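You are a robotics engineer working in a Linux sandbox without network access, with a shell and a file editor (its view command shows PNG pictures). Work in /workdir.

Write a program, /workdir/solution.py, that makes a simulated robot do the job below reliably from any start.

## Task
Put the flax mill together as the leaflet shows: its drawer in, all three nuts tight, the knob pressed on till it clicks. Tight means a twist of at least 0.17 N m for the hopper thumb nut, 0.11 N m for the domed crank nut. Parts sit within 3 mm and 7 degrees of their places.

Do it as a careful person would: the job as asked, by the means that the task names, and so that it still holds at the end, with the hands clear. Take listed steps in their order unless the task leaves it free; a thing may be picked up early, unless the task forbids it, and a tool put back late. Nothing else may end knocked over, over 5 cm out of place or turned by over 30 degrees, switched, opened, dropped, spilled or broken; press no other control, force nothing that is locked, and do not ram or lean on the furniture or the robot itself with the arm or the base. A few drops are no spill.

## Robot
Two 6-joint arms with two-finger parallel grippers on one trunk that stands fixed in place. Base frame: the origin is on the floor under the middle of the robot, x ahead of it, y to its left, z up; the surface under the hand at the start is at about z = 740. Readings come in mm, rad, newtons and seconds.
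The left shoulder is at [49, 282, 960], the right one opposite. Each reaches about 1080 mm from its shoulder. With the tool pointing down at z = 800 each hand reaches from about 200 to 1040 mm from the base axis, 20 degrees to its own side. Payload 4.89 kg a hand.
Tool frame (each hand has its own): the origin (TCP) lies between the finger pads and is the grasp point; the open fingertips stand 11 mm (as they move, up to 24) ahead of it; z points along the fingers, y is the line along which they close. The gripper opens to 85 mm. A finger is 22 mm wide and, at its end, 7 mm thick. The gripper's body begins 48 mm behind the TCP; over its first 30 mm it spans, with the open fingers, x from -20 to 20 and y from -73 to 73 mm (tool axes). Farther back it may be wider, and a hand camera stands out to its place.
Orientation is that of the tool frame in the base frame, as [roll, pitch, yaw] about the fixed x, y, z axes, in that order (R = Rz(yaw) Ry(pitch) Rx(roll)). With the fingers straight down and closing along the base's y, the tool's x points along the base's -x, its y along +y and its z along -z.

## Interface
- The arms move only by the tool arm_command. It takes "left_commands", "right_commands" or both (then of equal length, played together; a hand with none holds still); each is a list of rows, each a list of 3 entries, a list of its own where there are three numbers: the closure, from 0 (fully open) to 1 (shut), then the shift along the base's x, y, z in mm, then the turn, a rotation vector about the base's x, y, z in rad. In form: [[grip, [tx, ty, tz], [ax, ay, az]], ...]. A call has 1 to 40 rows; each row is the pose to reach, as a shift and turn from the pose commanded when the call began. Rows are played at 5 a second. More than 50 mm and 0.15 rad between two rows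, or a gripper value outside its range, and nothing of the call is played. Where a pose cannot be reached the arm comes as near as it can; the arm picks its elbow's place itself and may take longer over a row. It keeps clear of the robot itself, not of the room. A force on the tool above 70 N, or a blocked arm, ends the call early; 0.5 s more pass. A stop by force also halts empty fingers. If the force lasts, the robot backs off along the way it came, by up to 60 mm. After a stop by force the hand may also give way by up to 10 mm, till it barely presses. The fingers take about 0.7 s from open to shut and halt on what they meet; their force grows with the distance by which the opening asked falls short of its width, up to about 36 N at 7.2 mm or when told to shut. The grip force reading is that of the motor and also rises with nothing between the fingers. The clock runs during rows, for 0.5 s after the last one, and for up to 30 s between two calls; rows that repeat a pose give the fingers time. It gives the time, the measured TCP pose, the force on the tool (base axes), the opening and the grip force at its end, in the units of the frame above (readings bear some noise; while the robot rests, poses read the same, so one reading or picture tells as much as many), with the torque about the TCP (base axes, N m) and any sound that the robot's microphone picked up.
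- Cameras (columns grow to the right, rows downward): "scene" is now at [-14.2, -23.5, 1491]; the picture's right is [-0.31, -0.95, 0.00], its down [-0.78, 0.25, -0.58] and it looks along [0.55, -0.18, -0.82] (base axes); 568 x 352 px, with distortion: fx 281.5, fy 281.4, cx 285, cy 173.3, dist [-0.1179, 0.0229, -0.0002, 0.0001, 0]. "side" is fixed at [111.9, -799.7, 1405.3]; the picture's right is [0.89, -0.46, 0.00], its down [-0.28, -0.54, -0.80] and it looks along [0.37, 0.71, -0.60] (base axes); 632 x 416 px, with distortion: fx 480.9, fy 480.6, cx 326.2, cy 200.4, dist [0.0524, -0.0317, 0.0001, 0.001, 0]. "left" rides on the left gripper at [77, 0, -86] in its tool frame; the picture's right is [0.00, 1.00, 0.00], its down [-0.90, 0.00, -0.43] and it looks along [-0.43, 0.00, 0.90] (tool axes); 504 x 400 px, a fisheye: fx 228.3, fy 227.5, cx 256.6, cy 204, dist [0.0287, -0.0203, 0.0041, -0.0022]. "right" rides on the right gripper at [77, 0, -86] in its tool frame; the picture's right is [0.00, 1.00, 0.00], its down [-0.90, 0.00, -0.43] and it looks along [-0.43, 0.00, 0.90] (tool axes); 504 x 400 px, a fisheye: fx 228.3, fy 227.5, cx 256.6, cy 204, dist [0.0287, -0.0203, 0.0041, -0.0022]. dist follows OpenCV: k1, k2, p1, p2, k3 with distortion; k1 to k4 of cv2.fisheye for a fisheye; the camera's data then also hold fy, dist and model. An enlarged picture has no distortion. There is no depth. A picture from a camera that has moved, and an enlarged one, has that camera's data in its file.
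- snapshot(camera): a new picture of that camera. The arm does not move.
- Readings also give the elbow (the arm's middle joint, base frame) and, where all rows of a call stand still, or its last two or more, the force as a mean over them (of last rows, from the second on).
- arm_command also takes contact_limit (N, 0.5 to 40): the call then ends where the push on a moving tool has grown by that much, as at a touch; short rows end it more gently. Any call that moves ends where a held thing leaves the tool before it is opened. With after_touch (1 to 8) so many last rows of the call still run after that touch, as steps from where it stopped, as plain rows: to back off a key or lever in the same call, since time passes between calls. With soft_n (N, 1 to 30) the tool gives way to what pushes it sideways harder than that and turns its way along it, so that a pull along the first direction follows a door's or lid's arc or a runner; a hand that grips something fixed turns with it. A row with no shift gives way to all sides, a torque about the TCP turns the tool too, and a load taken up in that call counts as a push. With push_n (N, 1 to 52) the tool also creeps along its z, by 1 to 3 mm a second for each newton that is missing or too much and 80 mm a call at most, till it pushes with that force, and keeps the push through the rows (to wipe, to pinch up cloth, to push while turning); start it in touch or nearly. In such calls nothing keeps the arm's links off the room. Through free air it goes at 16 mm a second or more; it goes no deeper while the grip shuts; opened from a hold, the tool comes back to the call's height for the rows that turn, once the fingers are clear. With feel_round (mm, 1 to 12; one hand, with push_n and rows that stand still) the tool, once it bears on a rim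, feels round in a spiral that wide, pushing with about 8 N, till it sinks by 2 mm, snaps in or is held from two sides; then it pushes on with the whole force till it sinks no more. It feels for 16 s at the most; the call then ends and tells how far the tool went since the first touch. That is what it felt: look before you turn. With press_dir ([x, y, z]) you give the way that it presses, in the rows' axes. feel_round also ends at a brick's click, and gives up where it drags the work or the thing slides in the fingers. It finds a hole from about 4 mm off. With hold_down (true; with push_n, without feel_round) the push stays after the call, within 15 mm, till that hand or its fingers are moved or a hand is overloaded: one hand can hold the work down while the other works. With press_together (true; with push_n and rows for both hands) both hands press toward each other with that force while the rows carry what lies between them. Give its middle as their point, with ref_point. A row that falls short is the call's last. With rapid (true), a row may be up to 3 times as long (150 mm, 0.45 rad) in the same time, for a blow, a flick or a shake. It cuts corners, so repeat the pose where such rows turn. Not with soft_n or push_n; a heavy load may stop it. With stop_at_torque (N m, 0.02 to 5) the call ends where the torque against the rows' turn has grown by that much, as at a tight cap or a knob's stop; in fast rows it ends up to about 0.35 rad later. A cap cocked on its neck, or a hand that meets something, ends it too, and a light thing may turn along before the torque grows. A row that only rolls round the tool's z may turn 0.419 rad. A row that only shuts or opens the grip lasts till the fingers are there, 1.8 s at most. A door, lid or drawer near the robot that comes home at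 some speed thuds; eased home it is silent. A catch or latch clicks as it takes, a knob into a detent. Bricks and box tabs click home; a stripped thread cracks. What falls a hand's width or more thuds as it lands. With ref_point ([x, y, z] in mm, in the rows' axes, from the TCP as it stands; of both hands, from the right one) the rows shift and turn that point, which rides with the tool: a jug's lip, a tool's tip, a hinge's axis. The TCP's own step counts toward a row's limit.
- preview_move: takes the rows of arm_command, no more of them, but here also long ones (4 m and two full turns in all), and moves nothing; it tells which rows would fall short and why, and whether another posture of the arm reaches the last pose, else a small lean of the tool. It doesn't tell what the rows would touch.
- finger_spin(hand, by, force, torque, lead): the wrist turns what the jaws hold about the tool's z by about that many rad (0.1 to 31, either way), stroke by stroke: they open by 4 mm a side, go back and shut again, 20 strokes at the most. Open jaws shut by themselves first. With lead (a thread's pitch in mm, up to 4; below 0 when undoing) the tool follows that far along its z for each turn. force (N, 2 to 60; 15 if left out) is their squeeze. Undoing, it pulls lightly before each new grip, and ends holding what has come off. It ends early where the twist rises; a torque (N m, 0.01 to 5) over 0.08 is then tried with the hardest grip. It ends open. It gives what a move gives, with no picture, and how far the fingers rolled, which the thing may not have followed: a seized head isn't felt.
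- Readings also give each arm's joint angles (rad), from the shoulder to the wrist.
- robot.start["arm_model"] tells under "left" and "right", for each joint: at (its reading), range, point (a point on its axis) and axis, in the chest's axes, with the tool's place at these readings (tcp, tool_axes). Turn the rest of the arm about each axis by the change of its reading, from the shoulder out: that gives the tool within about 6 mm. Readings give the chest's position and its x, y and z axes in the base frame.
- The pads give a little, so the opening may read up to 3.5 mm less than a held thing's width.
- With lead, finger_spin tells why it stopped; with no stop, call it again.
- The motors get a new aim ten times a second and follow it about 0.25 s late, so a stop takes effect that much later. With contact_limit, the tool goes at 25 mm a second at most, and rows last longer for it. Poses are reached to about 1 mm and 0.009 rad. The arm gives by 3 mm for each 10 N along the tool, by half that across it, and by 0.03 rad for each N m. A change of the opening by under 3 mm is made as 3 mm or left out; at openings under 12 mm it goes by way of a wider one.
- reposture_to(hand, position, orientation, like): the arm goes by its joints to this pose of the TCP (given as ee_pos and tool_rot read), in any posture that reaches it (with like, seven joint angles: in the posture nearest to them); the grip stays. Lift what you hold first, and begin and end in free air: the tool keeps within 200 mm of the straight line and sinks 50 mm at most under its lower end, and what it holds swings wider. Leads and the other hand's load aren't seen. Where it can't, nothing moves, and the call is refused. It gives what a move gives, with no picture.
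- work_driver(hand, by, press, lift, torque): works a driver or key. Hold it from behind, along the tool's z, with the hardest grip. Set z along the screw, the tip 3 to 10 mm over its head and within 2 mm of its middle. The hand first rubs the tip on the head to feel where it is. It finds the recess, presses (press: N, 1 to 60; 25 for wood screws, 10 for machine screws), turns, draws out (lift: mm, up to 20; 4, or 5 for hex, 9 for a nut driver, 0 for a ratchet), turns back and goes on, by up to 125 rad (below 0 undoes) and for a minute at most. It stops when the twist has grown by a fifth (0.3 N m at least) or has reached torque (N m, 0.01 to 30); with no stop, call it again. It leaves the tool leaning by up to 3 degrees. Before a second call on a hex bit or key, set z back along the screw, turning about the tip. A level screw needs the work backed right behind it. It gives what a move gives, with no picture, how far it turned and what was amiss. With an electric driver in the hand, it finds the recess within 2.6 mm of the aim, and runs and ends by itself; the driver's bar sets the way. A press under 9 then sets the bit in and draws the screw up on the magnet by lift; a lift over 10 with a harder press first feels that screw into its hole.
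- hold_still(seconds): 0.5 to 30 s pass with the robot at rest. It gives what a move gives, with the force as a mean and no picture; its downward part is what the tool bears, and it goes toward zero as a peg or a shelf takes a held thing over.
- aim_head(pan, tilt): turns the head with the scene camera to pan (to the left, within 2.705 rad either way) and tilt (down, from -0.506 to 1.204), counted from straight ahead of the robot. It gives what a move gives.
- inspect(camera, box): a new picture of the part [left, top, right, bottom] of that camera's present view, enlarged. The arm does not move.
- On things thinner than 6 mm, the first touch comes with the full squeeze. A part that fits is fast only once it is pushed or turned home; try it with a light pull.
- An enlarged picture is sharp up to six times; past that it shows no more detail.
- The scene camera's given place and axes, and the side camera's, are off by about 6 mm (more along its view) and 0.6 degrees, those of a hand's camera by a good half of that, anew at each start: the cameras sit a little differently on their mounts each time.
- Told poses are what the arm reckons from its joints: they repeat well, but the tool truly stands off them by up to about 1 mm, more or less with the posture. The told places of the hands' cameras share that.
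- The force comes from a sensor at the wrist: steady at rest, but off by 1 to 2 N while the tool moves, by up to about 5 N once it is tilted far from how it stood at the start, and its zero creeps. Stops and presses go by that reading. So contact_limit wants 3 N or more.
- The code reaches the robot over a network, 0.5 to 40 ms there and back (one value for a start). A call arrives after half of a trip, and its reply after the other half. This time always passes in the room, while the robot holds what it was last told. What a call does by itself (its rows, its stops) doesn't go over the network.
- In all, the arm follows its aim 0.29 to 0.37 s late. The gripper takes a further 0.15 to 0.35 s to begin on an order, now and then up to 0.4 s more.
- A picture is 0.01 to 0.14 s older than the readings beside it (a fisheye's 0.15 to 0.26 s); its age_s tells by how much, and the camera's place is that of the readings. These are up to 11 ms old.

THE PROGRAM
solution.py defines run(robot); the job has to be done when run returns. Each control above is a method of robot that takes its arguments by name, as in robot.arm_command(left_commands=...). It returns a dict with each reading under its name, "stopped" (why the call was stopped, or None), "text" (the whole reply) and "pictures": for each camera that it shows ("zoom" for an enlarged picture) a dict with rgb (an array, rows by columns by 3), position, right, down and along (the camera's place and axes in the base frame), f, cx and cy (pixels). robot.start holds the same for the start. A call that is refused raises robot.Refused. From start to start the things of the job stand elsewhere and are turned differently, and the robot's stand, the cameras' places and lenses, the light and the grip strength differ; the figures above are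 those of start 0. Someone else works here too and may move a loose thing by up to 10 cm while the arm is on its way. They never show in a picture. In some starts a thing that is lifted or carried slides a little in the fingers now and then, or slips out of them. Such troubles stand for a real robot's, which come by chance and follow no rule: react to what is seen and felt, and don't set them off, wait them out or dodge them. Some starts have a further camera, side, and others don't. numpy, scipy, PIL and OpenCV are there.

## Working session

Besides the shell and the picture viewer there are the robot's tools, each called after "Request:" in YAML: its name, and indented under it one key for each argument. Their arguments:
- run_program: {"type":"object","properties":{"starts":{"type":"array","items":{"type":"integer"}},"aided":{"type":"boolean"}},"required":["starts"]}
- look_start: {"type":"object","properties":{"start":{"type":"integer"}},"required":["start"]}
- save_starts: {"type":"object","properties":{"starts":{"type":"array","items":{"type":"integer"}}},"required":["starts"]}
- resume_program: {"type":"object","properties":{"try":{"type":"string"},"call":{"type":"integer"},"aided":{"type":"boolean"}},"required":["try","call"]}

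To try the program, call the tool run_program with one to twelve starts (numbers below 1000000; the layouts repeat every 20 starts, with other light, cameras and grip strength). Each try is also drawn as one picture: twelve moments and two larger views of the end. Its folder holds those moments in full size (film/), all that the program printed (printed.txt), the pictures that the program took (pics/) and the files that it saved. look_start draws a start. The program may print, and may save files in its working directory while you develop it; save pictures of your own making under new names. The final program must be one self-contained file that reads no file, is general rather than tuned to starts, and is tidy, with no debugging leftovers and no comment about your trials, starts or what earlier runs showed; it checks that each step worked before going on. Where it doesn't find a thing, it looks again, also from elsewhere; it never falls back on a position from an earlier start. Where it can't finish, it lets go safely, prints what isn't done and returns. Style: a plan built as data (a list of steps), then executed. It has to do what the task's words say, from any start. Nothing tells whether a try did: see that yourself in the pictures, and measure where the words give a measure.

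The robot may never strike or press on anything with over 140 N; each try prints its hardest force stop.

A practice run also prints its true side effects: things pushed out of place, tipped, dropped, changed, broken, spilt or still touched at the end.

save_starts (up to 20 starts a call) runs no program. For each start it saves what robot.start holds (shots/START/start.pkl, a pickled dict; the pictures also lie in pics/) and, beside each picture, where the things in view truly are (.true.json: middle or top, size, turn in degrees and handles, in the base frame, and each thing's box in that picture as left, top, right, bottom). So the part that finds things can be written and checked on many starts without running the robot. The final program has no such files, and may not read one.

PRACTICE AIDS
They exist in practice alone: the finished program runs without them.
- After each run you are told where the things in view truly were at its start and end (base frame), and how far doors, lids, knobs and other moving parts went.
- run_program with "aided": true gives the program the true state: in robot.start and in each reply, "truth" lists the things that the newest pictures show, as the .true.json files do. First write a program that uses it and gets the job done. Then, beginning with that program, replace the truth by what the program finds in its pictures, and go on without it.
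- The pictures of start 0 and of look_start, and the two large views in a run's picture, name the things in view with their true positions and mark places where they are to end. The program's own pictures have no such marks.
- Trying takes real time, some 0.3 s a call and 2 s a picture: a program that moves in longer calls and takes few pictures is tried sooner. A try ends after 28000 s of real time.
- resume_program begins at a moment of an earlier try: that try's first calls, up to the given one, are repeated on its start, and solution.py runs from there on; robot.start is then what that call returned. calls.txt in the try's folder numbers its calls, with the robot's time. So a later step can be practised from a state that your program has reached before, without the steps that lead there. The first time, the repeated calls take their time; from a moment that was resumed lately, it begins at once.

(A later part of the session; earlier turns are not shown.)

```bash
cd /workdir && cat src/c_vision.py
```

```text
# ---------------------------------------------------------------- seeing

# A colour is a region of (log red/green, log green/blue), counted from the table's: a line
# between two ends, and how far from that line it may stray.
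COLOURS = {
    'wood': ((0.15, 0.19), (0.26, 0.38), 0.05),
    'brass': ((0.15, 0.5), (0.3, 1.0), 0.1),
    'brown': ((0.2, 0.06), (0.42, 0.22), 0.05),
    'green': ((-0.12, 0.03), (-0.3, 0.11), 0.04),
    'steel': ((-0.02, -0.03), (0.03, 0.03), 0.05),
    'paper': ((0.0, 0.0), (0.07, 0.13), 0.06),
}
DIRECTIONS = 12


def chroma(colours):
    return -np.diff(colours, axis=-1)


def likeness(hues, colour):
    """From 0 to 1, how like a named colour the hues are."""
    a, b, stray = map(np.float32, COLOURS[colour])
    along = np.clip((hues - a) @ (b - a) / ((b - a) @ (b - a)), 0, 1)
    return np.exp(-0.5 * ((hues - a - along[..., None] * (b - a)) ** 2).sum(-1) / stray ** 2)


class Camera:
    """What is learnt of a hand's camera: how it truly sits on its mount, and its colour cast."""

    def __init__(self):
        self.mount, self.cast = np.eye(4), np.zeros(2, np.float32)


class View:
    """Enlarged pictures that a hand's camera took from one place, with what stood in its way."""

    def __init__(self, camera, pictures, hiders):
        first = pictures[0]
        axes = Rotation.from_matrix(np.stack([first['right'], first['down'], first['along']], 1))
        self.camera, self.pictures, self.hiders = camera, pictures, hiders
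        self.told = pose(first['position'], rot=axes.as_matrix())

    @property
    def frame(self):
        return self.told @ self.camera.mount

    @property
    def eye(self):
        return self.frame[:3, 3]

    def grain(self, point):
        """The size of a pixel at a point."""
        return max(apply(inv(self.frame), point)[2], 1.0) / np.median([p['f'] for p in self.pictures])

    def colours(self, points, step):
        """The log colours at a 2-D array of points about step apart, and which are in the pictures."""
        local = apply(inv(self.frame), points).astype(np.float32)
        rays = local[..., :2] / np.maximum(local[..., 2:], 1.0)
        total, weights = np.zeros(points.shape, np.float32), np.full(points.shape[:2], 1e-6, np.float32)
        for picture in self.pictures:
            size = np.float32(picture['rgb'].shape[1::-1])
            pixels = rays * np.float32(picture['f']) + np.float32([picture['cx'], picture['cy']])
            weight = np.clip(np.minimum(pixels, size - 1 - pixels).min(-1), 0, None) ** 2
            if weight.any():
                blur = max(1.0, round(step * picture['f'] / max(np.median(local[..., 2]), 1.0)) / 2)
                logs = cv2.GaussianBlur(np.log(picture['rgb'].astype(np.float32) + 12), (0, 0), blur)
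                seen = cv2.remap(logs, pixels, None, cv2.INTER_CUBIC, borderMode=cv2.BORDER_REPLICATE)
                total += seen * weight[..., None]
                weights += weight
        return total / weights[..., None], weights > 0.01

    def flattened(self, points, height):
        """Where points seem to lie on a level plane."""
        eye = self.eye
        return eye[:2] + (points[..., :2] - eye[:2]) * (eye[2] - height) / np.maximum(eye[2] - points[..., 2:], 20)

    def edges(self, shape, frame, others):
        """The points, tangents and solids of a shape's edges that nothing hides."""
        rows, owner = shape.edges(apply(inv(frame), self.eye))
        rows = carried(frame, rows)
        seen = visible(rows[:, 0], self.eye, [(shape, frame), *others, *self.hiders])
        return rows[seen, 0], rows[seen, 1], owner[seen]


class Chart:
    """A view drawn on a level plane, as from straight above: rows run along x, columns along y."""

    def __init__(self, view, low, high, height, step):
        self.view, self.low, self.height, self.step = view, np.array(low, float), height, step
        x, y = np.meshgrid(*[np.arange(a, b + step, step) for a, b in zip(low, high)], indexing='ij')
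        self.places = np.stack([x, y, 0 * x + height], -1)
        colours, covered = view.colours(self.places, step)
        self.known = cv2.erode(covered.astype(np.uint8), np.ones((7, 7))) > 0
        self.hues = chroma(colours) - view.camera.cast
        colours = cv2.GaussianBlur(colours, (0, 0), 0.7)
        dx, dy = cv2.Sobel(colours, -1, 0, 1) / 8, cv2.Sobel(colours, -1, 1, 0) / 8
        self.xx, self.xy, self.yy = [(a * b).sum(2) * self.known for a, b in ((dx, dx), (dx, dy), (dy, dy))]
        self.slope = np.sqrt(self.xx + self.yy)

    def cells(self, points):
        return np.round((self.view.flattened(points, self.height) - self.low) / self.step).astype(np.int32)

    def covered_by(self, bodies):
        """The cells in which (shape, pose) pairs show."""
        mask = np.zeros(self.known.shape, np.uint8)
        for shape, frame in bodies:
            for k in set(shape.owner):
                corners = self.cells(apply(frame, shape.points[shape.owner == k]))[:, ::-1]
                cv2.fillConvexPoly(mask, cv2.convexHull(corners), 1)
        return cv2.dilate(mask, np.ones((5, 5))) > 0

    def evidence(self, colours):
        """For each colour and direction, how clearly each cell shows such an edge of that colour."""
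        a = np.arange(DIRECTIONS, dtype=np.float32)[:, None, None] * np.float32(pi / DIRECTIONS)
        across = np.sqrt(abs(self.xx * np.cos(a) ** 2 + self.xy * np.sin(2 * a) + self.yy * np.sin(a) ** 2))
        sharp = np.maximum(across - np.roll(across, DIRECTIONS // 2, 0), 0)
        sharp /= cv2.dilate(self.slope, np.ones((5, 5))) + 0.025
        span = np.ones((2 * max(2, int(1.2 / self.step)) + 1,) * 2)
        return np.stack([sharp * (0.15 + 0.85 * cv2.dilate(likeness(self.hues, c), span)) for c in colours])


def scan(views, shape, frames, reach, step, others=(), taken=()):
    """The best score, from 0 to 1, and pose among the frames shifted level by up to reach.

    The others may hide the shape; what the taken ones cover in a picture is no evidence."""
    n = int(np.ceil(reach / step))
    shifts = np.arange(-n, n + 1) * step
    colours = sorted({s.colour for s in shape.solids})
    colour_of = np.array([colours.index(s.colour) for s in shape.solids])
    totals = np.zeros((len(frames), len(shifts), len(shifts)), np.float32)
    counts = np.zeros_like(totals)
    height = apply(frames[0], shape.middle)[2]
    most = 0
    for view in views:
        edges = [view.edges(shape, frame, others) for frame in frames]
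        points = np.vstack([e[0] for e in edges])
        if not len(points):
            continue
        corners = np.array([[-1, -1, 0], [1, 1, 0]])[:, None] * (n + 6) * step
        flat = view.flattened(points + corners, height)
        chart = Chart(view, flat[0].min(0), flat[1].max(0), height, step)
        usable = chart.known & ~chart.covered_by([*taken, *view.hiders] if taken else [])
        if not usable.any():
            continue
        evidence = chart.evidence(colours) * usable
        most = max(most, len(points) / len(frames))
        for total, count, (points, tangents, owner) in zip(totals, counts, edges):
            run = view.flattened(points + 0.1 * tangents, height) - view.flattened(points, height)
            way = np.round(np.arctan2(run[:, 0], -run[:, 1]) * DIRECTIONS / pi).astype(int) % DIRECTIONS
            cells = chart.cells(points[:, None] + np.outer(shifts, [1, 1, 0]))
            rows, columns = cells[:, :, None, 0], cells[:, None, :, 1]
            total += evidence[colour_of[owner, None, None], way[:, None, None], rows, columns].sum(0)
            count += usable[rows, columns].sum(0)
    scores = totals / (np.maximum((counts + counts.mean(0)) / 2, 0.6 * most) + 0.1 * most + 3)
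    k, i, j = np.unravel_index(scores.argmax(), scores.shape)
    return float(scores[k, i, j]), shift(shifts[i], shifts[j]) @ frames[k]


def nearest_edges(view, points, normals, reach, step):
    """How far along its normal each point lies from an edge in the picture, and how sure that is."""
    t = np.arange(-np.ceil(reach / step) - 1.5, np.ceil(reach / step) + 1.6, 0.5) * step
    colours, covered = view.colours(points[:, None] + t[:, None] * normals[:, None], step)
    slope, t = norm(colours[:, 2:] - colours[:, :-2], axis=2), t[2:-2]
    before, here, after = slope[:, :-2], slope[:, 1:-1], slope[:, 2:]
    merit = (here > before) * (here >= after) * here / (here + 0.04) * np.exp(-1.4 * (t / reach) ** 2)
    best = np.arange(len(points)), merit.argmax(1)
    a, b, c = before[best], here[best], after[best]
    offset = t[best[1]] + step * np.clip(0.25 * (a - c) / np.minimum(a - 2 * b + c, -1e-9), -0.5, 0.5)
    return offset, (merit[best] > 0) * covered.all(1) * np.clip((b - 0.008) / (b + 0.04), 0, 1)


def nudge(amounts):
    return shift(*amounts[:3]) @ turn(*amounts[3:])


def refine(views, shape, frame, play, reaches, others=(), pivot=None, mount_play=np.zeros(6)):
    """The pose near a frame at which a shape's edges lie best on those in the pictures.

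    The plays tell how far the shape, and the camera on its mount, may shift along and turn about
    their axes; the shape's are those of the pivot, if given. The camera is corrected in place."""
    pivot = frame if pivot is None else pivot
    offside = inv(pivot) @ frame
    stiffness = np.diag(1 / (np.r_[play, mount_play] + 1e-6) ** 2)
    moved = np.zeros(12)
    for reach in reaches:
        rows = []
        for view in views:
            points, tangents, owner = view.edges(shape, frame, others)
            if len(points):
                grain = view.grain(points.mean(0))
                normals = unit(np.cross(tangents, points - view.eye))
                offset, sure = nearest_edges(view, points, normals, max(reach, 2 * grain), grain)
                effects = []
                for origin, sign in ((pivot, 1), (view.frame, -1)):
                    n = sign * normals @ origin[:3, :3]
                    effects += [n, np.cross(apply(inv(origin), points), n)]
                spread = np.full(len(points), max(0.35 * reach, 0.8 * grain))
                rows.append(np.column_stack(effects + [offset, sure * shape.trust[owner], spread]))
        if not rows:
            break
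        effect, (offset, sure, spread) = np.vstack(rows)[:, :12], np.vstack(rows)[:, 12:].T
        change = np.zeros(12)
        for _ in range(6):
            weighted = effect.T * sure / (1 + ((offset - effect @ change) / spread) ** 2) ** 2 / (3 * spread) ** 2
            change = np.linalg.solve(weighted @ effect + stiffness, weighted @ offset - stiffness @ moved)
        moved += change
        pivot = pivot @ nudge(change[:6])
        frame = pivot @ offside
        if np.any(mount_play):
            views[0].camera.mount = views[0].camera.mount @ nudge(change[6:])
    return frame


def match(views, shape, frame, reach, swing, others=(), taken=(), finest=None):
    """The score and pose of a shape within a level reach and a swing about the upright of a frame."""
    grain = finest or max(0.25, 1.2 * min(v.grain(frame[:3, 3]) for v in views))
    step = max(grain, shape.radius / 35, reach / 45)
    swing = min(swing, shape.period / 2)
    while True:
        angle = min(1.6 * step / shape.radius, 0.15)
        n = int(swing / angle + 0.5)
        frames = [turn_about(frame, a * angle, shape.middle) for a in range(-n, n + 1)]
        score, frame = scan(views, shape, frames, reach, step, others, taken)
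        if step <= grain and reach <= 4 * step:
            return score, frame
        reach, swing, step = 1.5 * step, min(swing, 1.2 * angle), max(step / 2.5, grain)


def best_of(found):
    """The best of some (score, pose) pairs."""
    return max(found, key=lambda pair: pair[0], default=(0, None))


def calibrate(views, shape, frame):
    """Corrects the mount of the views' camera on a shape that stands on the table; gives its pose."""
    camera, terms, seeming = views[0].camera, [], []
    low = min(views, key=lambda v: v.eye[2])
    rise = max(range(-12, 13, 4), key=lambda z: match([low], shape, shift(z=z) @ frame, 18, 0.05, finest=1.0)[0])
    camera.mount = camera.mount @ shift(*-rise * low.frame[2, :3])
    for view in views:
        seeming.append(match([view], shape, frame, 18, 0.05, finest=1.0)[1])
        top = apply(frame, [0, 0, shape.high[2]]) - view.eye
        axes, level = view.frame[:3, :3], np.c_[np.eye(2), -top[:2] / top[2]]
        terms.append(np.c_[20 * np.eye(2), -4 * level @ axes, -0.008 * level @ np.cross(axes.T, top).T])
    terms, offsets = np.vstack(terms), np.concatenate([(f - frame)[:2, 3] for f in seeming])
    answer = np.linalg.solve(terms.T @ terms + np.eye(8), terms.T @ offsets)
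    camera.mount = camera.mount @ nudge(np.r_[4 * answer[2:5], 0.008 * answer[5:]])
    frame = pose(frame[:3, 3] + np.r_[20 * answer[:2], 0], rot=seeming[0][:3, :3])
    return refine(views, shape, frame, (5, 5, 0, 0, 0, 0.05), (2.5, 2, 1.5, 1.5, 1, 1, 0.8, 0.6, 0.5, 0.4),
                  mount_play=(4, 4, 5, 0.01, 0.01, 0.01))


class Survey:
    """Views of the table from high up: where it is bare, and where a thing may lie."""

    LOW, HIGH, STEP = np.array([120.0, -720.0]), np.array([1000.0, 720.0]), 3.0

    def __init__(self, views):
        self.views = views
        self.charts = [Chart(v, self.LOW, self.HIGH, TABLE, self.STEP) for v in views]
        for chart in self.charts:
            chart.known &= ~chart.covered_by(chart.view.hiders)
        plain = np.any([c.known & (likeness(c.hues, 'steel') > 0.8) & (c.slope < 0.03) for c in self.charts], axis=0)
        plain = cv2.morphologyEx(plain.astype(np.uint8), cv2.MORPH_OPEN, np.ones((5, 5)))
        _, labels, sizes, _ = cv2.connectedComponentsWithStats(plain, connectivity=4)
        self.bare = labels == 1 + np.argmax(np.r_[sizes[1:, cv2.CC_STAT_AREA], 0])
        top = np.zeros(plain.shape, np.uint8)
        if self.bare.any():
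            cv2.fillConvexPoly(top, cv2.convexHull(cv2.findNonZero(self.bare.astype(np.uint8))), 1)
        self.inland = cv2.distanceTransform(np.pad(top, 1), cv2.DIST_L2, 5)[1:-1, 1:-1] * self.STEP

    def from_edge(self, points):
        """How far inside the table's edge points lie."""
        cells = np.round((points[..., :2] - self.LOW) / self.STEP).astype(int)
        cells = np.clip(cells, 0, np.array(self.inland.shape) - 1)
        return self.inland[cells[..., 0], cells[..., 1]]

    def spots(self, shape, taken, most):
        """The likeliest places of a shape's middle, going by its colour alone."""
        colour, found = shape.solids[0].colour, []
        for chart in self.charts:
            cue = likeness(chart.hues, colour) * (chart.known & (self.inland > 6) & ~chart.covered_by(taken))
            if colour == 'steel':
                cue *= np.clip(chart.slope / 0.05 - 0.5, 0, 1)
            cue = cv2.GaussianBlur(cue.astype(np.float32), (0, 0), 0.55 * shape.radius / self.STEP)
            eye = chart.view.eye
            for i, j in np.argwhere((cue == cv2.dilate(cue, np.ones((5, 5)))) & (cue > 0.06)):
                found.append((cue[i, j], eye + (chart.places[i, j] - eye) * (1 - shape.middle[2] / (eye[2] - TABLE))))
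        spots = []
        for _, place in sorted(found, key=lambda f: -f[0]):
            if all(norm(place - other) > 8 + 0.3 * shape.radius for other in spots):
                spots.append(place)
        return spots[:most]

    def nearest(self, place):
        """The views that look down on a place steeply enough, or else the steepest."""
        slant = [norm((v.eye - place)[:2]) / (v.eye - place)[2] for v in self.views]
        return [v for v, s in zip(self.views, slant) if s <= max(0.65, min(slant))]

    def test(self, thing, place, taken):
        """The score and pose of a thing with its middle near a place."""
        found = []
        for shape, laid in thing.postures:
            reach, swing = 8 + 0.4 * max(shape.radius, shape.high[2] / 2), pi * (shape.radius > 40 or thing.fallen)
            frame = shift(*place[:2] - shape.middle[:2], TABLE)
            score, frame = match(self.nearest(place), shape, frame, reach, swing, taken=taken)
            found.append((score, frame @ laid))
        return best_of(found)
```

```bash
cd /workdir && cat dev/build.py dev/tail.py dev/x_fast.py dev/x_lev.py dev/lg.py; ls dev; ls runs | tail -5; nproc; free -g
```

```text
"""build.py [final] [stop=K] [resume=RUN:K]"""
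import sys,glob,pickle,zlib,base64
src=''.join(open(f).read() for f in sorted(glob.glob('/workdir/src/[a-z]_*.py')))
opt=dict(a.split('=') if '=' in a else (a,1) for a in sys.argv[1:])
if 'final' not in opt:
    tail=open('/workdir/dev/tail.py').read()
    if 'stop' in opt: tail=tail.replace('STOP_AFTER = None','STOP_AFTER = '+opt['stop'])
    if 'resume' in opt:
        run,k=opt['resume'].split(':')
        d=pickle.loads(zlib.decompress(open(f'/workdir/runs/{run}/rec.pkl','rb').read()))
        s=dict(d['states'][int(k)],start=d['start'])
        tail=tail.replace('RESUME = None','RESUME = %r'%base64.b64encode(zlib.compress(pickle.dumps(s))).decode())
        print('resume',run,'call',s['call'])
    if 'extra' in opt: tail+=open('/workdir/dev/'+opt['extra']).read()
    src+=tail
compile(src,'solution.py','exec')
open('/workdir/solution.py','w').write(src)


# ================================================================ DEV TAIL
import pickle, time, base64, zlib, traceback, sys, faulthandler, resource
_LOGF = open('log.txt', 'w')
faulthandler.enable(_LOGF)
np.set_printoptions(precision=1, suppress=True, linewidth=200)
RESUME = None
STOP_AFTER = None
_NAME = {'mill body': 'body', 'meal drawer': 'drawer', 'burr ring': 'ring', 'burr spindle': 'spindle', 'mill hopper': 'hopper', 'flanged bush': 'bush', 'hopper cover': 'cover', 'spacer collar': 'collar', 'mill crank': 'crank', 'hopper thumb nut': 'thumb nut', 'domed crank nut': 'domed nut', 'crank knob': 'knob', 'leaflet': 'leaflet'}
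_OFF = {'crank': shift(-35.3), 'drawer': shift(y=-32), 'leaflet': turn(z=pi / 2) @ shift(-96.5)}
_LOG, _CALLS, _JOB, _TRUTH = [], [], [], {}


def _log(*a):
    _LOGF.write(' '.join(str(x) for x in a) + '\n')
    _LOGF.flush()


def _fmt(F):
    return 'None' if F is None else '%s y%.1f t%.1f' % (F[:3, 3], np.degrees(yaw_of(F)), np.degrees(tilt_of(F)))


def _state(job, full=False):
    names = {id(t): n for n, t in job.things.items()}
    s = {'things': {n: {k: v for k, v in vars(t).items()} for n, t in job.things.items()}, 'hands': []}
    for h in job.hands:
        d = {k: v for k, v in vars(h).items() if k not in ('robot', 'lens', 'camera', 'load', 'text', 'arm')}
        d.update(_load=names.get(id(h.load)), _cam=dict(vars(h.camera)))
        s['hands'].append(d)
    s['job'] = {k: v for k, v in vars(job).items() if k not in ('hands', 'things', 'leaflet', 'body', 'survey', 'robot')}
    if full and job.survey is not None:
        s['inland'] = np.minimum(job.survey.inland, 255).astype(np.uint8)
    return pickle.loads(pickle.dumps(s))


def _restore(job, s, readings=False):
    for n, d in s['things'].items():
        vars(job.things[n]).update(d)
    for h, d in zip(job.hands, s['hands']):
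        vars(h).update({k: v for k, v in d.items() if k[0] != '_' and (readings or k not in ('tool', 'opening', 'force', 'torque'))})
        h.load = job.things.get(d['_load'])
        vars(h.camera).update(d['_cam'])
    vars(job).update(s['job'])
    if 'inland' in s:
        job.survey = Survey.__new__(Survey)
        job.survey.inland = s['inland'].astype(float)


def _vs(thing):
    if thing.frame is None:
        return thing.kind + ' None'
    out = '%s %s' % (thing.kind, _fmt(thing.frame))
    ts = _TRUTH.get(thing.kind)
    if ts:
        Fs = [(pose(t['centre'][:2] + [t['foot_top_z'][0]], np.radians(t['yaw'])) @ _OFF.get(thing.kind, np.eye(4)), t) for t in ts[1]]
        F, t = min(Fs, key=lambda f: apart(f[0], thing.frame))
        per = thing.shape.period
        out += ' ERR %s y%.1f tt%s%s' % ((thing.frame - F)[:3, 3], np.degrees(wrap(yaw_of(thing.frame) - yaw_of(F), per)) if per else 0, t.get('tilt'), '' if ts[0] == _REC[0].n else ' (old)')
    return out


def _truehold(h):
    ts = h.load and _TRUTH.get(h.load.kind)
    if not ts:
        return ''
    t = min(ts[1], key=lambda t: norm(np.array(t['centre']) - h.tool[:3, 3]))
    return 'HOLD %s' % apply(inv(h.tool), t['centre'])


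class _Recorder:
    def __init__(s, robot, first):
        s._r, s.start, s.Refused, s.n, s.cpu = robot, robot.start, robot.Refused, first, time.process_time()
        s.clock = robot.start['clock']

    def __getattr__(s, name):
        def call(**kw):
            s.n += 1
            where = '>'.join(f.name for f in traceback.extract_stack()[:-1] if f.name not in ('call', 'run', 'w', 'play', '<module>', '<listcomp>', '<genexpr>', 'pictures', 'act', 'carry_out', 'move', 'look', 'use', 'fetch', 'put_on', 'slide_in', 'get_bearings') and f.filename == _FILE)
            state = _state(_JOB[0]) if name == 'inspect' else None
            cpu = time.process_time() - s.cpu
            try:
                r = getattr(s._r, name)(**kw)
            except s.Refused as e:
                _log('#%d' % s.n, where, 'REFUSED', e)
                s.n -= 1
                raise
            s.cpu = time.process_time()
            s.clock = r.get('clock', s.clock)
            light = {k: v for k, v in r.items() if k not in ('pictures', 'text', 'arm_model')}
            light['pictures'] = {c: {k: v for k, v in p.items() if k != 'rgb'} for c, p in (r.get('pictures') or {}).items()}
            _CALLS.append((s.n, name, where, kw, light, state))
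            t = r.get('truth') or []
            t = t.get('things', t) if isinstance(t, dict) else t
            if name == 'inspect':
                for k in set(x['name'] for x in t if x['name'] in _NAME):
                    _TRUTH[_NAME[k]] = (s.n, [x for x in t if x['name'] == k])
            line = '#%d t%.0f%s %s' % (s.n, s.clock, ' cpu%.0f' % cpu if cpu > 3 else '', where)
            if name == 'preview_move':
                if 'short' in r['text']:
                    _log(line, r['text'][:150])
                return r
            if name == 'inspect':
                _log(line, 'PIC', kw['camera'][0], kw['box'])
                return r
            for side in ('left', 'right'):
                if side + '_commands' in kw or kw.get('hand') == side:
                    T = pose(r[side + '_ee_pos'], rot=Rotation.from_euler('xyz', r[side + '_tool_rot']).as_matrix())
                    line += ' %s%d %s y%.0f o%.1f F%s T%s' % (side[0].upper(), len(kw.get(side + '_commands', [])), T[:3, 3], np.degrees(yaw_of(T)), r[side + '_opening'], np.array(r[side + '_ft_force']), np.array2string(np.array(r[side + '_torque']), precision=2))
            line += ''.join(' %s=%s' % (k[:7], v) for k, v in kw.items() if not k.endswith('_commands'))
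            extra = [l for l in r['text'].split('\n') if l and not l.startswith(('left_', 'right_', 'chest', 'head ', 'clock', 'truth', 'left joints allow', 'right joints allow'))]
            _log(line, ' | '.join(extra).replace(' hand)', ')').replace('stopped in row', 'STOP').replace('the force on the tool changed by as much as was asked', 'TOUCH').replace("; the commanded pose now lies on the row's line, as far along as the tool got", '')[:260])
            return r
        return call


_REC, _FILE = [], _log.__code__.co_filename


def _after(cls, name, what):
    if not hasattr(cls, name):
        return
    f = getattr(cls, name)

    def w(self, *a, **k):
        r = f(self, *a, **k)
        _log('   =', name, what(self, r, *a))
        return r
    setattr(cls, name, w)


def _scored(name):
    f = globals()[name]

    def w(*a, **k):
        r = f(*a, **k)
        if len(a[0]) == 1 and len(a[0][0].pictures) == 1:
            _log('     ', name, next((n for n, s in SHAPES.items() if s is a[1]), 'mill'), '%.2f' % r[0], 'moved', (r[1] - a[2])[:3, 3])
        return r
    globals()[name] = w


_scored('match')
_after(Bench, 'find_mill', lambda s, r, *a: '%s MB %d' % (r, resource.getrusage(resource.RUSAGE_SELF).ru_maxrss // 1024))
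_after(Bench, 'sight', lambda s, r, h, t, *a: '%s %s' % (r, _vs(t)))
_after(Bench, 'sight_mill', lambda s, r, *a: _vs(s.body))
_after(Bench, 'sight_load', lambda s, r, h, *a: 'slid %s %s %s' % (np.round(r, 1) if r is not None else r, _vs(h.load), _truehold(h)))
_after(Bench, 'pick', lambda s, r, h, t, *a: '%s score %.2f %s %s' % (r, h.pictured_score, _vs(t), _truehold(h)))
_after(Bench, 'set_up_camera', lambda s, r, h: '%s mount %s %s %s' % (np.round(100 * r), h.camera.mount[:3, 3], Rotation.from_matrix(h.camera.mount[:3, :3]).as_rotvec(degrees=True), _vs(s.body)))
_after(Bench, 'look_round', lambda s, r, *a: '\n' + '\n'.join('        ' + _vs(t) for t in s.things.values()))
_after(Job, 'inspect_host', lambda s, r, h, host, *a: _vs(host))


class _Stop(BaseException):
    pass


_run, _Job, _print = run, Job, print


def print(*a):
    _log('PRINT', *a)
    if not str(a[0]).startswith('Done'):
        _print('#%d' % _REC[0].n, *a)


def run(robot):
    global PLAN
    resume = pickle.loads(zlib.decompress(base64.b64decode(RESUME))) if RESUME else None
    rec = _Recorder(robot, resume['call'] if resume else 0)
    _REC.append(rec)
    if resume:
        rec.start = dict(resume['start'], **{k: v for k, v in robot.start.items() if k not in ('pictures', 'arm_model')})
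    start = {k: v for k, v in rec.start.items() if k != 'pictures'}
    start['pictures'] = {c: dict(p, rgb=np.zeros(p['rgb'].shape, np.uint8)) for c, p in rec.start['pictures'].items() if c in ('left', 'right')}
    init, states, last = Job.__init__, {}, [None]

    def w(self, r):
        init(self, r)
        _JOB.append(self)
        if resume:
            _restore(self, resume['state'])
    Job.__init__ = w

    def wrapped(k, step):
        def act(job, *a):
            if k not in states:
                states[k] = {'call': rec.n, 'state': _state(job, True), 'step': k}
            if STOP_AFTER is not None and k > STOP_AFTER:
                raise _Stop()
            _log('STEP', k, step.what)
            last[0] = k
            return step.action(job, *a)
        return Step(**dict(vars(step), action=act))
    first = resume['step'] if resume else 0
    PLAN = [wrapped(k, s) if k >= first else Step(**dict(vars(s), action=lambda *a: None)) for k, s in enumerate(PLAN)]
    try:
        _run(rec)
    except _Stop:
        pass
    except Exception:
        _log(traceback.format_exc())
        _print(traceback.format_exc()[-700:])
    finally:
        _print('last step', last[0], 'calls', rec.n, 'clock', rec.clock, 'MB', resource.getrusage(resource.RUSAGE_SELF).ru_maxrss // 1024)
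        open('rec.pkl', 'wb').write(zlib.compress(pickle.dumps({'calls': _CALLS, 'states': states, 'start': start})))

def _quick(self, name, twist):
    hand = next(h for h in self.hands if h.load)
    self.release(hand)
PLAN = [Step(**dict(vars(s), action=_quick)) if s.action is Job.tighten else s for s in PLAN]

def _tr(tag):
    r=_CALLS[-1][4]
    _print(tag, ' '.join('%s %s z%s y%.0f t%s;'%(_NAME[x['name']],x['centre'][:2],x['foot_top_z'],x['yaw'],x['tilt']) for x in r['truth'] if _NAME.get(x['name']) in ('crank','knob','spindle','body')).replace('.0',''), r['right_ft_force'])

def _exp(self, name):
    hand=self.hands[1]; knob=self.things['knob']
    hand.aim=hand.tool
    hand.open(42); _tr('start')
    tool=pose([533,-10,896+14+fingertip(27.6)],rot=hand.tool[:3,:3])
    hand.move(shift(z=20)@tool,tool,contact_limit=5); hand.open(0); _tr('grip')
    hub=np.array([582,-66,897.])
    for k in range(9):
        ax=np.array([np.sin(2.3),-np.cos(2.3),0])
        hand.play([(1.0,shift(*hub)@turn(*ax*0.026)@shift(*-hub)@hand.aim)]); _tr('lift%d'%k)
        if hand.force[2]<-7: break
    hand.open(42); _tr('open')
    hand.rise(40); hand.robot.hold_still(seconds=20); _tr('later')
    raise _Stop()
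PLAN[17]=Step('exp',_exp,('knob',))
"""lg.py RUN [from] [to]  compact log"""
import sys,re
run=sys.argv[1]; a=int(sys.argv[2]) if len(sys.argv)>2 else 0; b=int(sys.argv[3]) if len(sys.argv)>3 else 9999
n=0
for l in open(f'/workdir/runs/{run}/log.txt'):
    m=re.match(r'#(\d+)',l)
    if m: n=int(m.group(1))
    if a<=n<=b:
        l=re.sub(r' ?(left|right) joints allow a turn about the tool.s z of: \[.*?\]','',l.rstrip())
        l=re.sub(r'\[ +','[',l); l=re.sub(r' +\]',']',l); l=re.sub(r'(?<=\S) +',' ',l)
        if 'T' not in sys.argv[4:]: l=re.sub(r' T\[.*?\]','',l)
        if 'PIC' in l: l=l[:l.index('PIC')+5]
        print(l[:200])
b2.py
base.py
build.py
cam3R.pkl
e1.py
e10.py
e11.py
e12.py
e13.py
e14.py
e15.py
e2.py
e3.py
e4.py
e5.py
e6.py
e7.py
e8.py
e9.py
layouts.py
lg.py
m1.py
m2.py
m3.py
m4.py
m5.py
m6.pkl
m6.py
m7.py
m8.pkl
m8.py
m9.py
meas.py
mem.py
mont.py
off.py
p1.py
p2.py
p3.py
p4.py
pm.py
prog.py
rec.py
shapes.py
sheet.py
t1.py
t2.py
t3.py
t4.py
t5.py
tail.py
v1.py
v2.py
v3.py
v4.py
v5.py
x_fast.py
x_lev.py
x_prev.py
020_start8
020_start9
021_start5
022_start3
023_start3
2
               total        used        free      shared  buff/cache   available
Mem:               3           0           3           0           0           3
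Swap:              0           0           0
```

```bash
cd /workdir && ls start0/pics runs/022_start3 runs/022_start3/film | head -60; python3 dev/lg.py 022_start3 230 400 | cut -c1-190 | tail -110
```

```text
runs/022_start3:
calls.txt
film
film.png
log.txt
pics
printed.txt
rec.pkl
solution.py

runs/022_start3/film:
00_0s.png
01_30s.png
02_55s.png
03_103s.png
04_136s.png
05_176s.png
06_231s.png
07_319s.png
08_410s.png
09_546s.png
10_684s.png
11_802s.png

start0/pics:
000_left.json
000_left.png
000_right.json
000_right.png
000_scene.json
000_scene.png
000_side.json
000_side.png
#322 t723 recover>look_round>overlook R9 [660. -149.7 1189.7] y0 o85.0 F[-0.3 0.3 -0.3]
#323 t723 recover>look_round>overlook PIC l
#324 t723 recover>look_round>overlook PIC l
#325 t723 recover>look_round>overlook PIC l
#326 t723 recover>look_round>overlook PIC l
#327 t723 recover>look_round>overlook PIC r
#328 t723 recover>look_round>overlook PIC r
#329 t723 recover>look_round>overlook PIC r
#330 t723 recover>look_round>overlook PIC r
   = find_mill True MB 489
   = look_round
        leaflet [756.8 -73.2 740.] y2.6 t0.0 ERR [3.2 3.9 0.] y-0.4 tt0
        body [582.3 -64.9 740.] y-97.3 t0.0 ERR [0.3 1.1 -0.] y-0.3 tt0
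        drawer [530.7 -58.3 752.] y-97.3 t0.0 ERR [-0.5 0.8 -0.] y-0.3 tt0
        hopper [582.3 -64.9 820.] y82.7 t0.0 ERR [-0.7 2.1 -0.] y-0.3 tt0
        cover [582.1 -64.6 872.] y7.7 t0.0 ERR [-0.9 1.4 -0.] y0.0 tt0
        crank [581.4 -63.9 892.5] y134.8 t0.5 ERR [-0.2 -0.5 9.5] y0.8 tt7
        ring [582.3 -64.9 808.] y82.7 t0.0 ERR [-0.7 2.1 -0.] y-0.3 tt0
        spindle [579.6 -64.4 808.] y80.2 t0.0 ERR [-2.4 1.6 -1.] y36.2 tt1
        knob [530.4 -12.9 902.7] y22.7 t0.0 ERR [-0.6 -1.9 11.7] y0.0 tt7
        collar [582. -64.6 882.] y7.7 t0.0 ERR [0. 1.4 1.] y0.0 tt7
        thumb nut [590.4 -0. 825.6] y-136.1 t0.3 ERR [-0.6 1. -0.4] y0.0 tt0
        bush [582.1 -64.6 861.] y22.7 t0.0 ERR [0.1 1.4 -0.] y0.0 tt1
        domed nut [580.9 -64.7 902.3] y58.2 t0.6 ERR [-1.1 0.3 -0.7] y0.0 tt1
        thumb nut [574.1 -130.8 825.9] y-67.1 t0.2 ERR [0.1 1.2 -0.1] y0.0 tt0
STEP 17 press the knob till it clicks
#331 t734 cpu9 press_on>park>travel L9 [399.5 429.7 1090.3] y-0 o84.7 F[0.7 -0.1 0.4]
#332 t736 press_on R6 [530.5 -12.5 973.5] y-0 o85.0 F[0.2 0.1 0.]
#333 t738 press_on>open R1 [530.5 -12.7 973.5] y-0 o0.0 F[0.3 0.3 -0.4]
#334 t740 press_on R1 [530.3 -12.8 949.9] y-0 o0.0 F[-0.3 0. 0.4] contact=3 STOP 1 (right): TOUCH
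#335 t741 press_on>rise R1 [530.3 -12.5 949.3] y-0 o0.0 F[-0.7 0.6 2.8] contact=30
#336 t742 press_on>rise R1 [530.2 -12.3 948.9] y-0 o0.0 F[-0.7 0.3 3.9] contact=30
#337 t743 press_on>rise R1 [530.3 -12.3 948.1] y-0 o0.0 F[-1.6 0.9 6.2] contact=30
#338 t744 press_on>rise R1 [530.1 -12.4 947.5] y0 o0.0 F[-1.1 1.3 7.7] contact=30
#339 t745 press_on>rise R1 [530.2 -11.9 946.7] y-0 o0.0 F[-0.5 0.3 9.4] contact=30
#340 t746 press_on>rise R1 [529.9 -12. 946.4] y0 o0.0 F[-1.6 1.6 10.2] contact=30
#341 t746 press_on>rise R1 [530.7 -11.6 945.5] y0 o0.0 F[-1.7 2.2 12.7] contact=30
#342 t747 press_on>rise R1 [530.3 -11.9 945.1] y0 o0.0 F[-2.5 3.4 14.7] contact=30
#343 t748 press_on>rise R1 [530.3 -11.3 944.6] y0 o0.0 F[-2.1 2. 16.2] contact=30
#344 t749 press_on>rise R1 [530.1 -11.4 944.2] y0 o0.0 F[-2.8 3.5 19.1] contact=30
#345 t750 press_on>rise R1 [530.2 -11.1 943.7] y0 o0.0 F[-2.9 3.7 21.7] contact=30
#346 t751 press_on>rise R1 [530.1 -10.8 943.2] y0 o0.0 F[-3.2 3.4 25.] contact=30
#347 t752 press_on>rise R1 [530.8 -10.2 942.9] y0 o0.0 F[-4.5 4.6 27.4] contact=30
#348 t753 press_on>rise R1 [530.6 -10.2 942.6] y0 o0.0 F[-3.8 4.7 30.] contact=30
#349 t754 press_on>rise R1 [530.4 -10.3 942.2] y0 o0.0 F[-4.1 5. 31.8] contact=30
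#350 t754 press_on>rise R1 [530.4 -10.1 941.9] y0 o0.0 F[-4.5 4.6 33.9] contact=30
#351 t755 press_on R1 [530. -13.7 960.5] y0 o0.0 F[0.3 -0.2 -0.6]
PRINT Trying to press the knob till it clicks: the right hand did not get there: out of reach.
#352 t756 recover L1 [400.1 429.9 1090.4] y-0 o84.7 F[0.1 -0.2 0.5]
#353 t757 recover R1 [530. -13.2 975.6] y0 o0.0 F[0.3 0.3 -0.6]
#354 t760 recover>look_round>overlook R13 [520. -239.2 1190.6] y0 o85.0 F[0.4 0. -0.4]
#355 t763 recover>look_round>overlook L11 [520. 239.8 1190.3] y-0 o84.7 F[0.7 -0.1 0.3]
#356 t763 recover>look_round>overlook PIC l
#357 t763 recover>look_round>overlook PIC l
#358 t763 recover>look_round>overlook PIC l
#359 t763 recover>look_round>overlook PIC l
#360 t763 recover>look_round>overlook PIC r
#361 t763 recover>look_round>overlook PIC r
#362 t763 recover>look_round>overlook PIC r
#363 t763 recover>look_round>overlook PIC r
#364 t766 recover>look_round>overlook R9 [660.1 -149.4 1190.] y0 o85.0 F[0. -0.2 -0.8]
#365 t769 recover>look_round>overlook L9 [659.9 150.1 1190.] y-0 o84.7 F[0.2 0.5 0.5]
#366 t769 recover>look_round>overlook PIC l
#367 t769 recover>look_round>overlook PIC l
#368 t769 recover>look_round>overlook PIC l
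#369 t769 recover>look_round>overlook PIC l
#370 t769 recover>look_round>overlook PIC r
#371 t769 recover>look_round>overlook PIC r
#372 t769 recover>look_round>overlook PIC r
#373 t769 recover>look_round>overlook PIC r
   = find_mill True MB 490
   = look_round
        leaflet [756.8 -73.2 740.] y2.6 t0.0 ERR [3.2 3.9 0.] y-0.4 tt0
        body [582.3 -64.9 740.] y-97.3 t0.0 ERR [0.3 1.1 -0.] y-0.3 tt0
        drawer [530.7 -58.3 752.] y-97.3 t0.0 ERR [-0.5 0.8 -0.] y-0.3 tt0
        hopper [582.3 -64.9 820.] y82.7 t0.0 ERR [-0.7 2.1 -0.] y-0.3 tt0
        cover [582.1 -64.6 872.] y7.7 t0.0 ERR [-0.9 1.4 -0.] y0.0 tt0
        crank [581.4 -63.9 892.5] y134.8 t0.5 ERR [0.3 -0.1 9.5] y1.8 tt7
        ring [582.3 -64.9 808.] y82.7 t0.0 ERR [-0.7 2.1 -0.] y-0.3 tt0
        spindle [579.6 -64.4 808.] y80.2 t0.0 ERR [-2.4 1.6 -1.] y37.2 tt1
        knob [530.4 -12.9 902.7] y22.7 t0.0 ERR [-1.6 -1.9 10.7] y0.0 tt7
        collar [582. -64.6 882.] y7.7 t0.0 ERR [0. 1.4 1.] y0.0 tt7
        thumb nut [590.4 -0. 825.6] y-136.1 t0.3 ERR [-0.6 1. -0.4] y0.0 tt0
        bush [582.1 -64.6 861.] y22.7 t0.0 ERR [0.1 1.4 -0.] y0.0 tt1
        domed nut [580.9 -64.7 902.3] y58.2 t0.6 ERR [-1.1 0.3 -0.7] y0.0 tt1
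        thumb nut [574.1 -130.8 825.9] y-67.1 t0.2 ERR [0.1 1.2 -0.1] y0.0 tt0
STEP 17 press the knob till it clicks
#374 t781 cpu10 press_on>park>travel L9 [399.8 429.9 1089.9] y-0 o84.7 F[0.3 -0.5 0.8]
#375 t783 press_on R6 [530.5 -13. 973.7] y0 o85.0 F[0.6 0.1 0.1]
#376 t785 press_on>open R1 [530.6 -13.1 973.7] y0 o0.0 F[0.3 -0.2 -0.2]
#377 t787 press_on R1 [530.7 -12.5 950.] y0 o0.0 F[-0.1 0.2 0.2] contact=3 STOP 1 (right): TOUCH
#378 t788 press_on>rise R1 [530.4 -12.1 949.6] y0 o0.0 F[-0.8 0.5 2.3] contact=30
#379 t788 press_on>rise R1 [530.3 -11.9 949.1] y0 o0.0 F[-0.6 0.4 3.3] contact=30
#380 t789 press_on>rise R1 [530.6 -12.1 948.1] y0 o0.0 F[-0.3 -0.2 5.2] contact=30
#381 t790 press_on>rise R1 [530.3 -12.1 947.3] y0 o0.0 F[-1.7 1.6 7.5] contact=30
#382 t791 press_on>rise R1 [530.1 -11.9 946.9] y0 o0.0 F[-1.9 1.7 9.3] contact=30
#383 t792 press_on>rise R1 [530.7 -11.3 946.1] y0 o0.0 F[-3.1 2.6 11.7] contact=30
#384 t793 press_on>rise R1 [530.7 -11. 945.7] y0 o0.0 F[-1.9 1.6 12.1] contact=30
#385 t794 press_on>rise R1 [530.1 -11.2 945.] y0 o0.0 F[-2.8 2.8 14.4] contact=30
#386 t795 press_on>rise R1 [530.4 -10.7 944.5] y0 o0.0 F[-2.8 3.2 16.7] contact=30
#387 t796 press_on>rise R1 [530.5 -10.5 944.] y0 o0.0 F[-2.6 3.5 19.1] contact=30
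#388 t796 press_on>rise R1 [530.3 -10.4 943.6] y0 o0.0 F[-3. 3.6 21.] contact=30
#389 t797 press_on>rise R1 [530.7 -10.1 943.5] y0 o0.0 F[-3.2 5.2 23.7] contact=30
#390 t798 press_on>rise R1 [530.7 -10. 943.1] y0 o0.0 F[-5.5 5.7 27.5] contact=30
#391 t799 press_on>rise R1 [530.3 -9.8 942.7] y0 o0.0 F[-4.5 5. 29.1] contact=30
#392 t800 press_on>rise R1 [530.7 -9.4 942.4] y0 o0.0 F[-5.7 5.9 31.7] contact=30
#393 t801 press_on>rise R1 [530.8 -9. 942.] y0 o0.0 F[-4.7 4.7 33.8] contact=30
#394 t802 press_on R1 [530.3 -12.6 960.5] y0 o0.0 F[-0.1 -0.3 -0.9]
PRINT Trying to press the knob till it clicks: the right hand did not get there: out of reach.
PRINT Not done: press the knob till it clicks; take the hands away.
```

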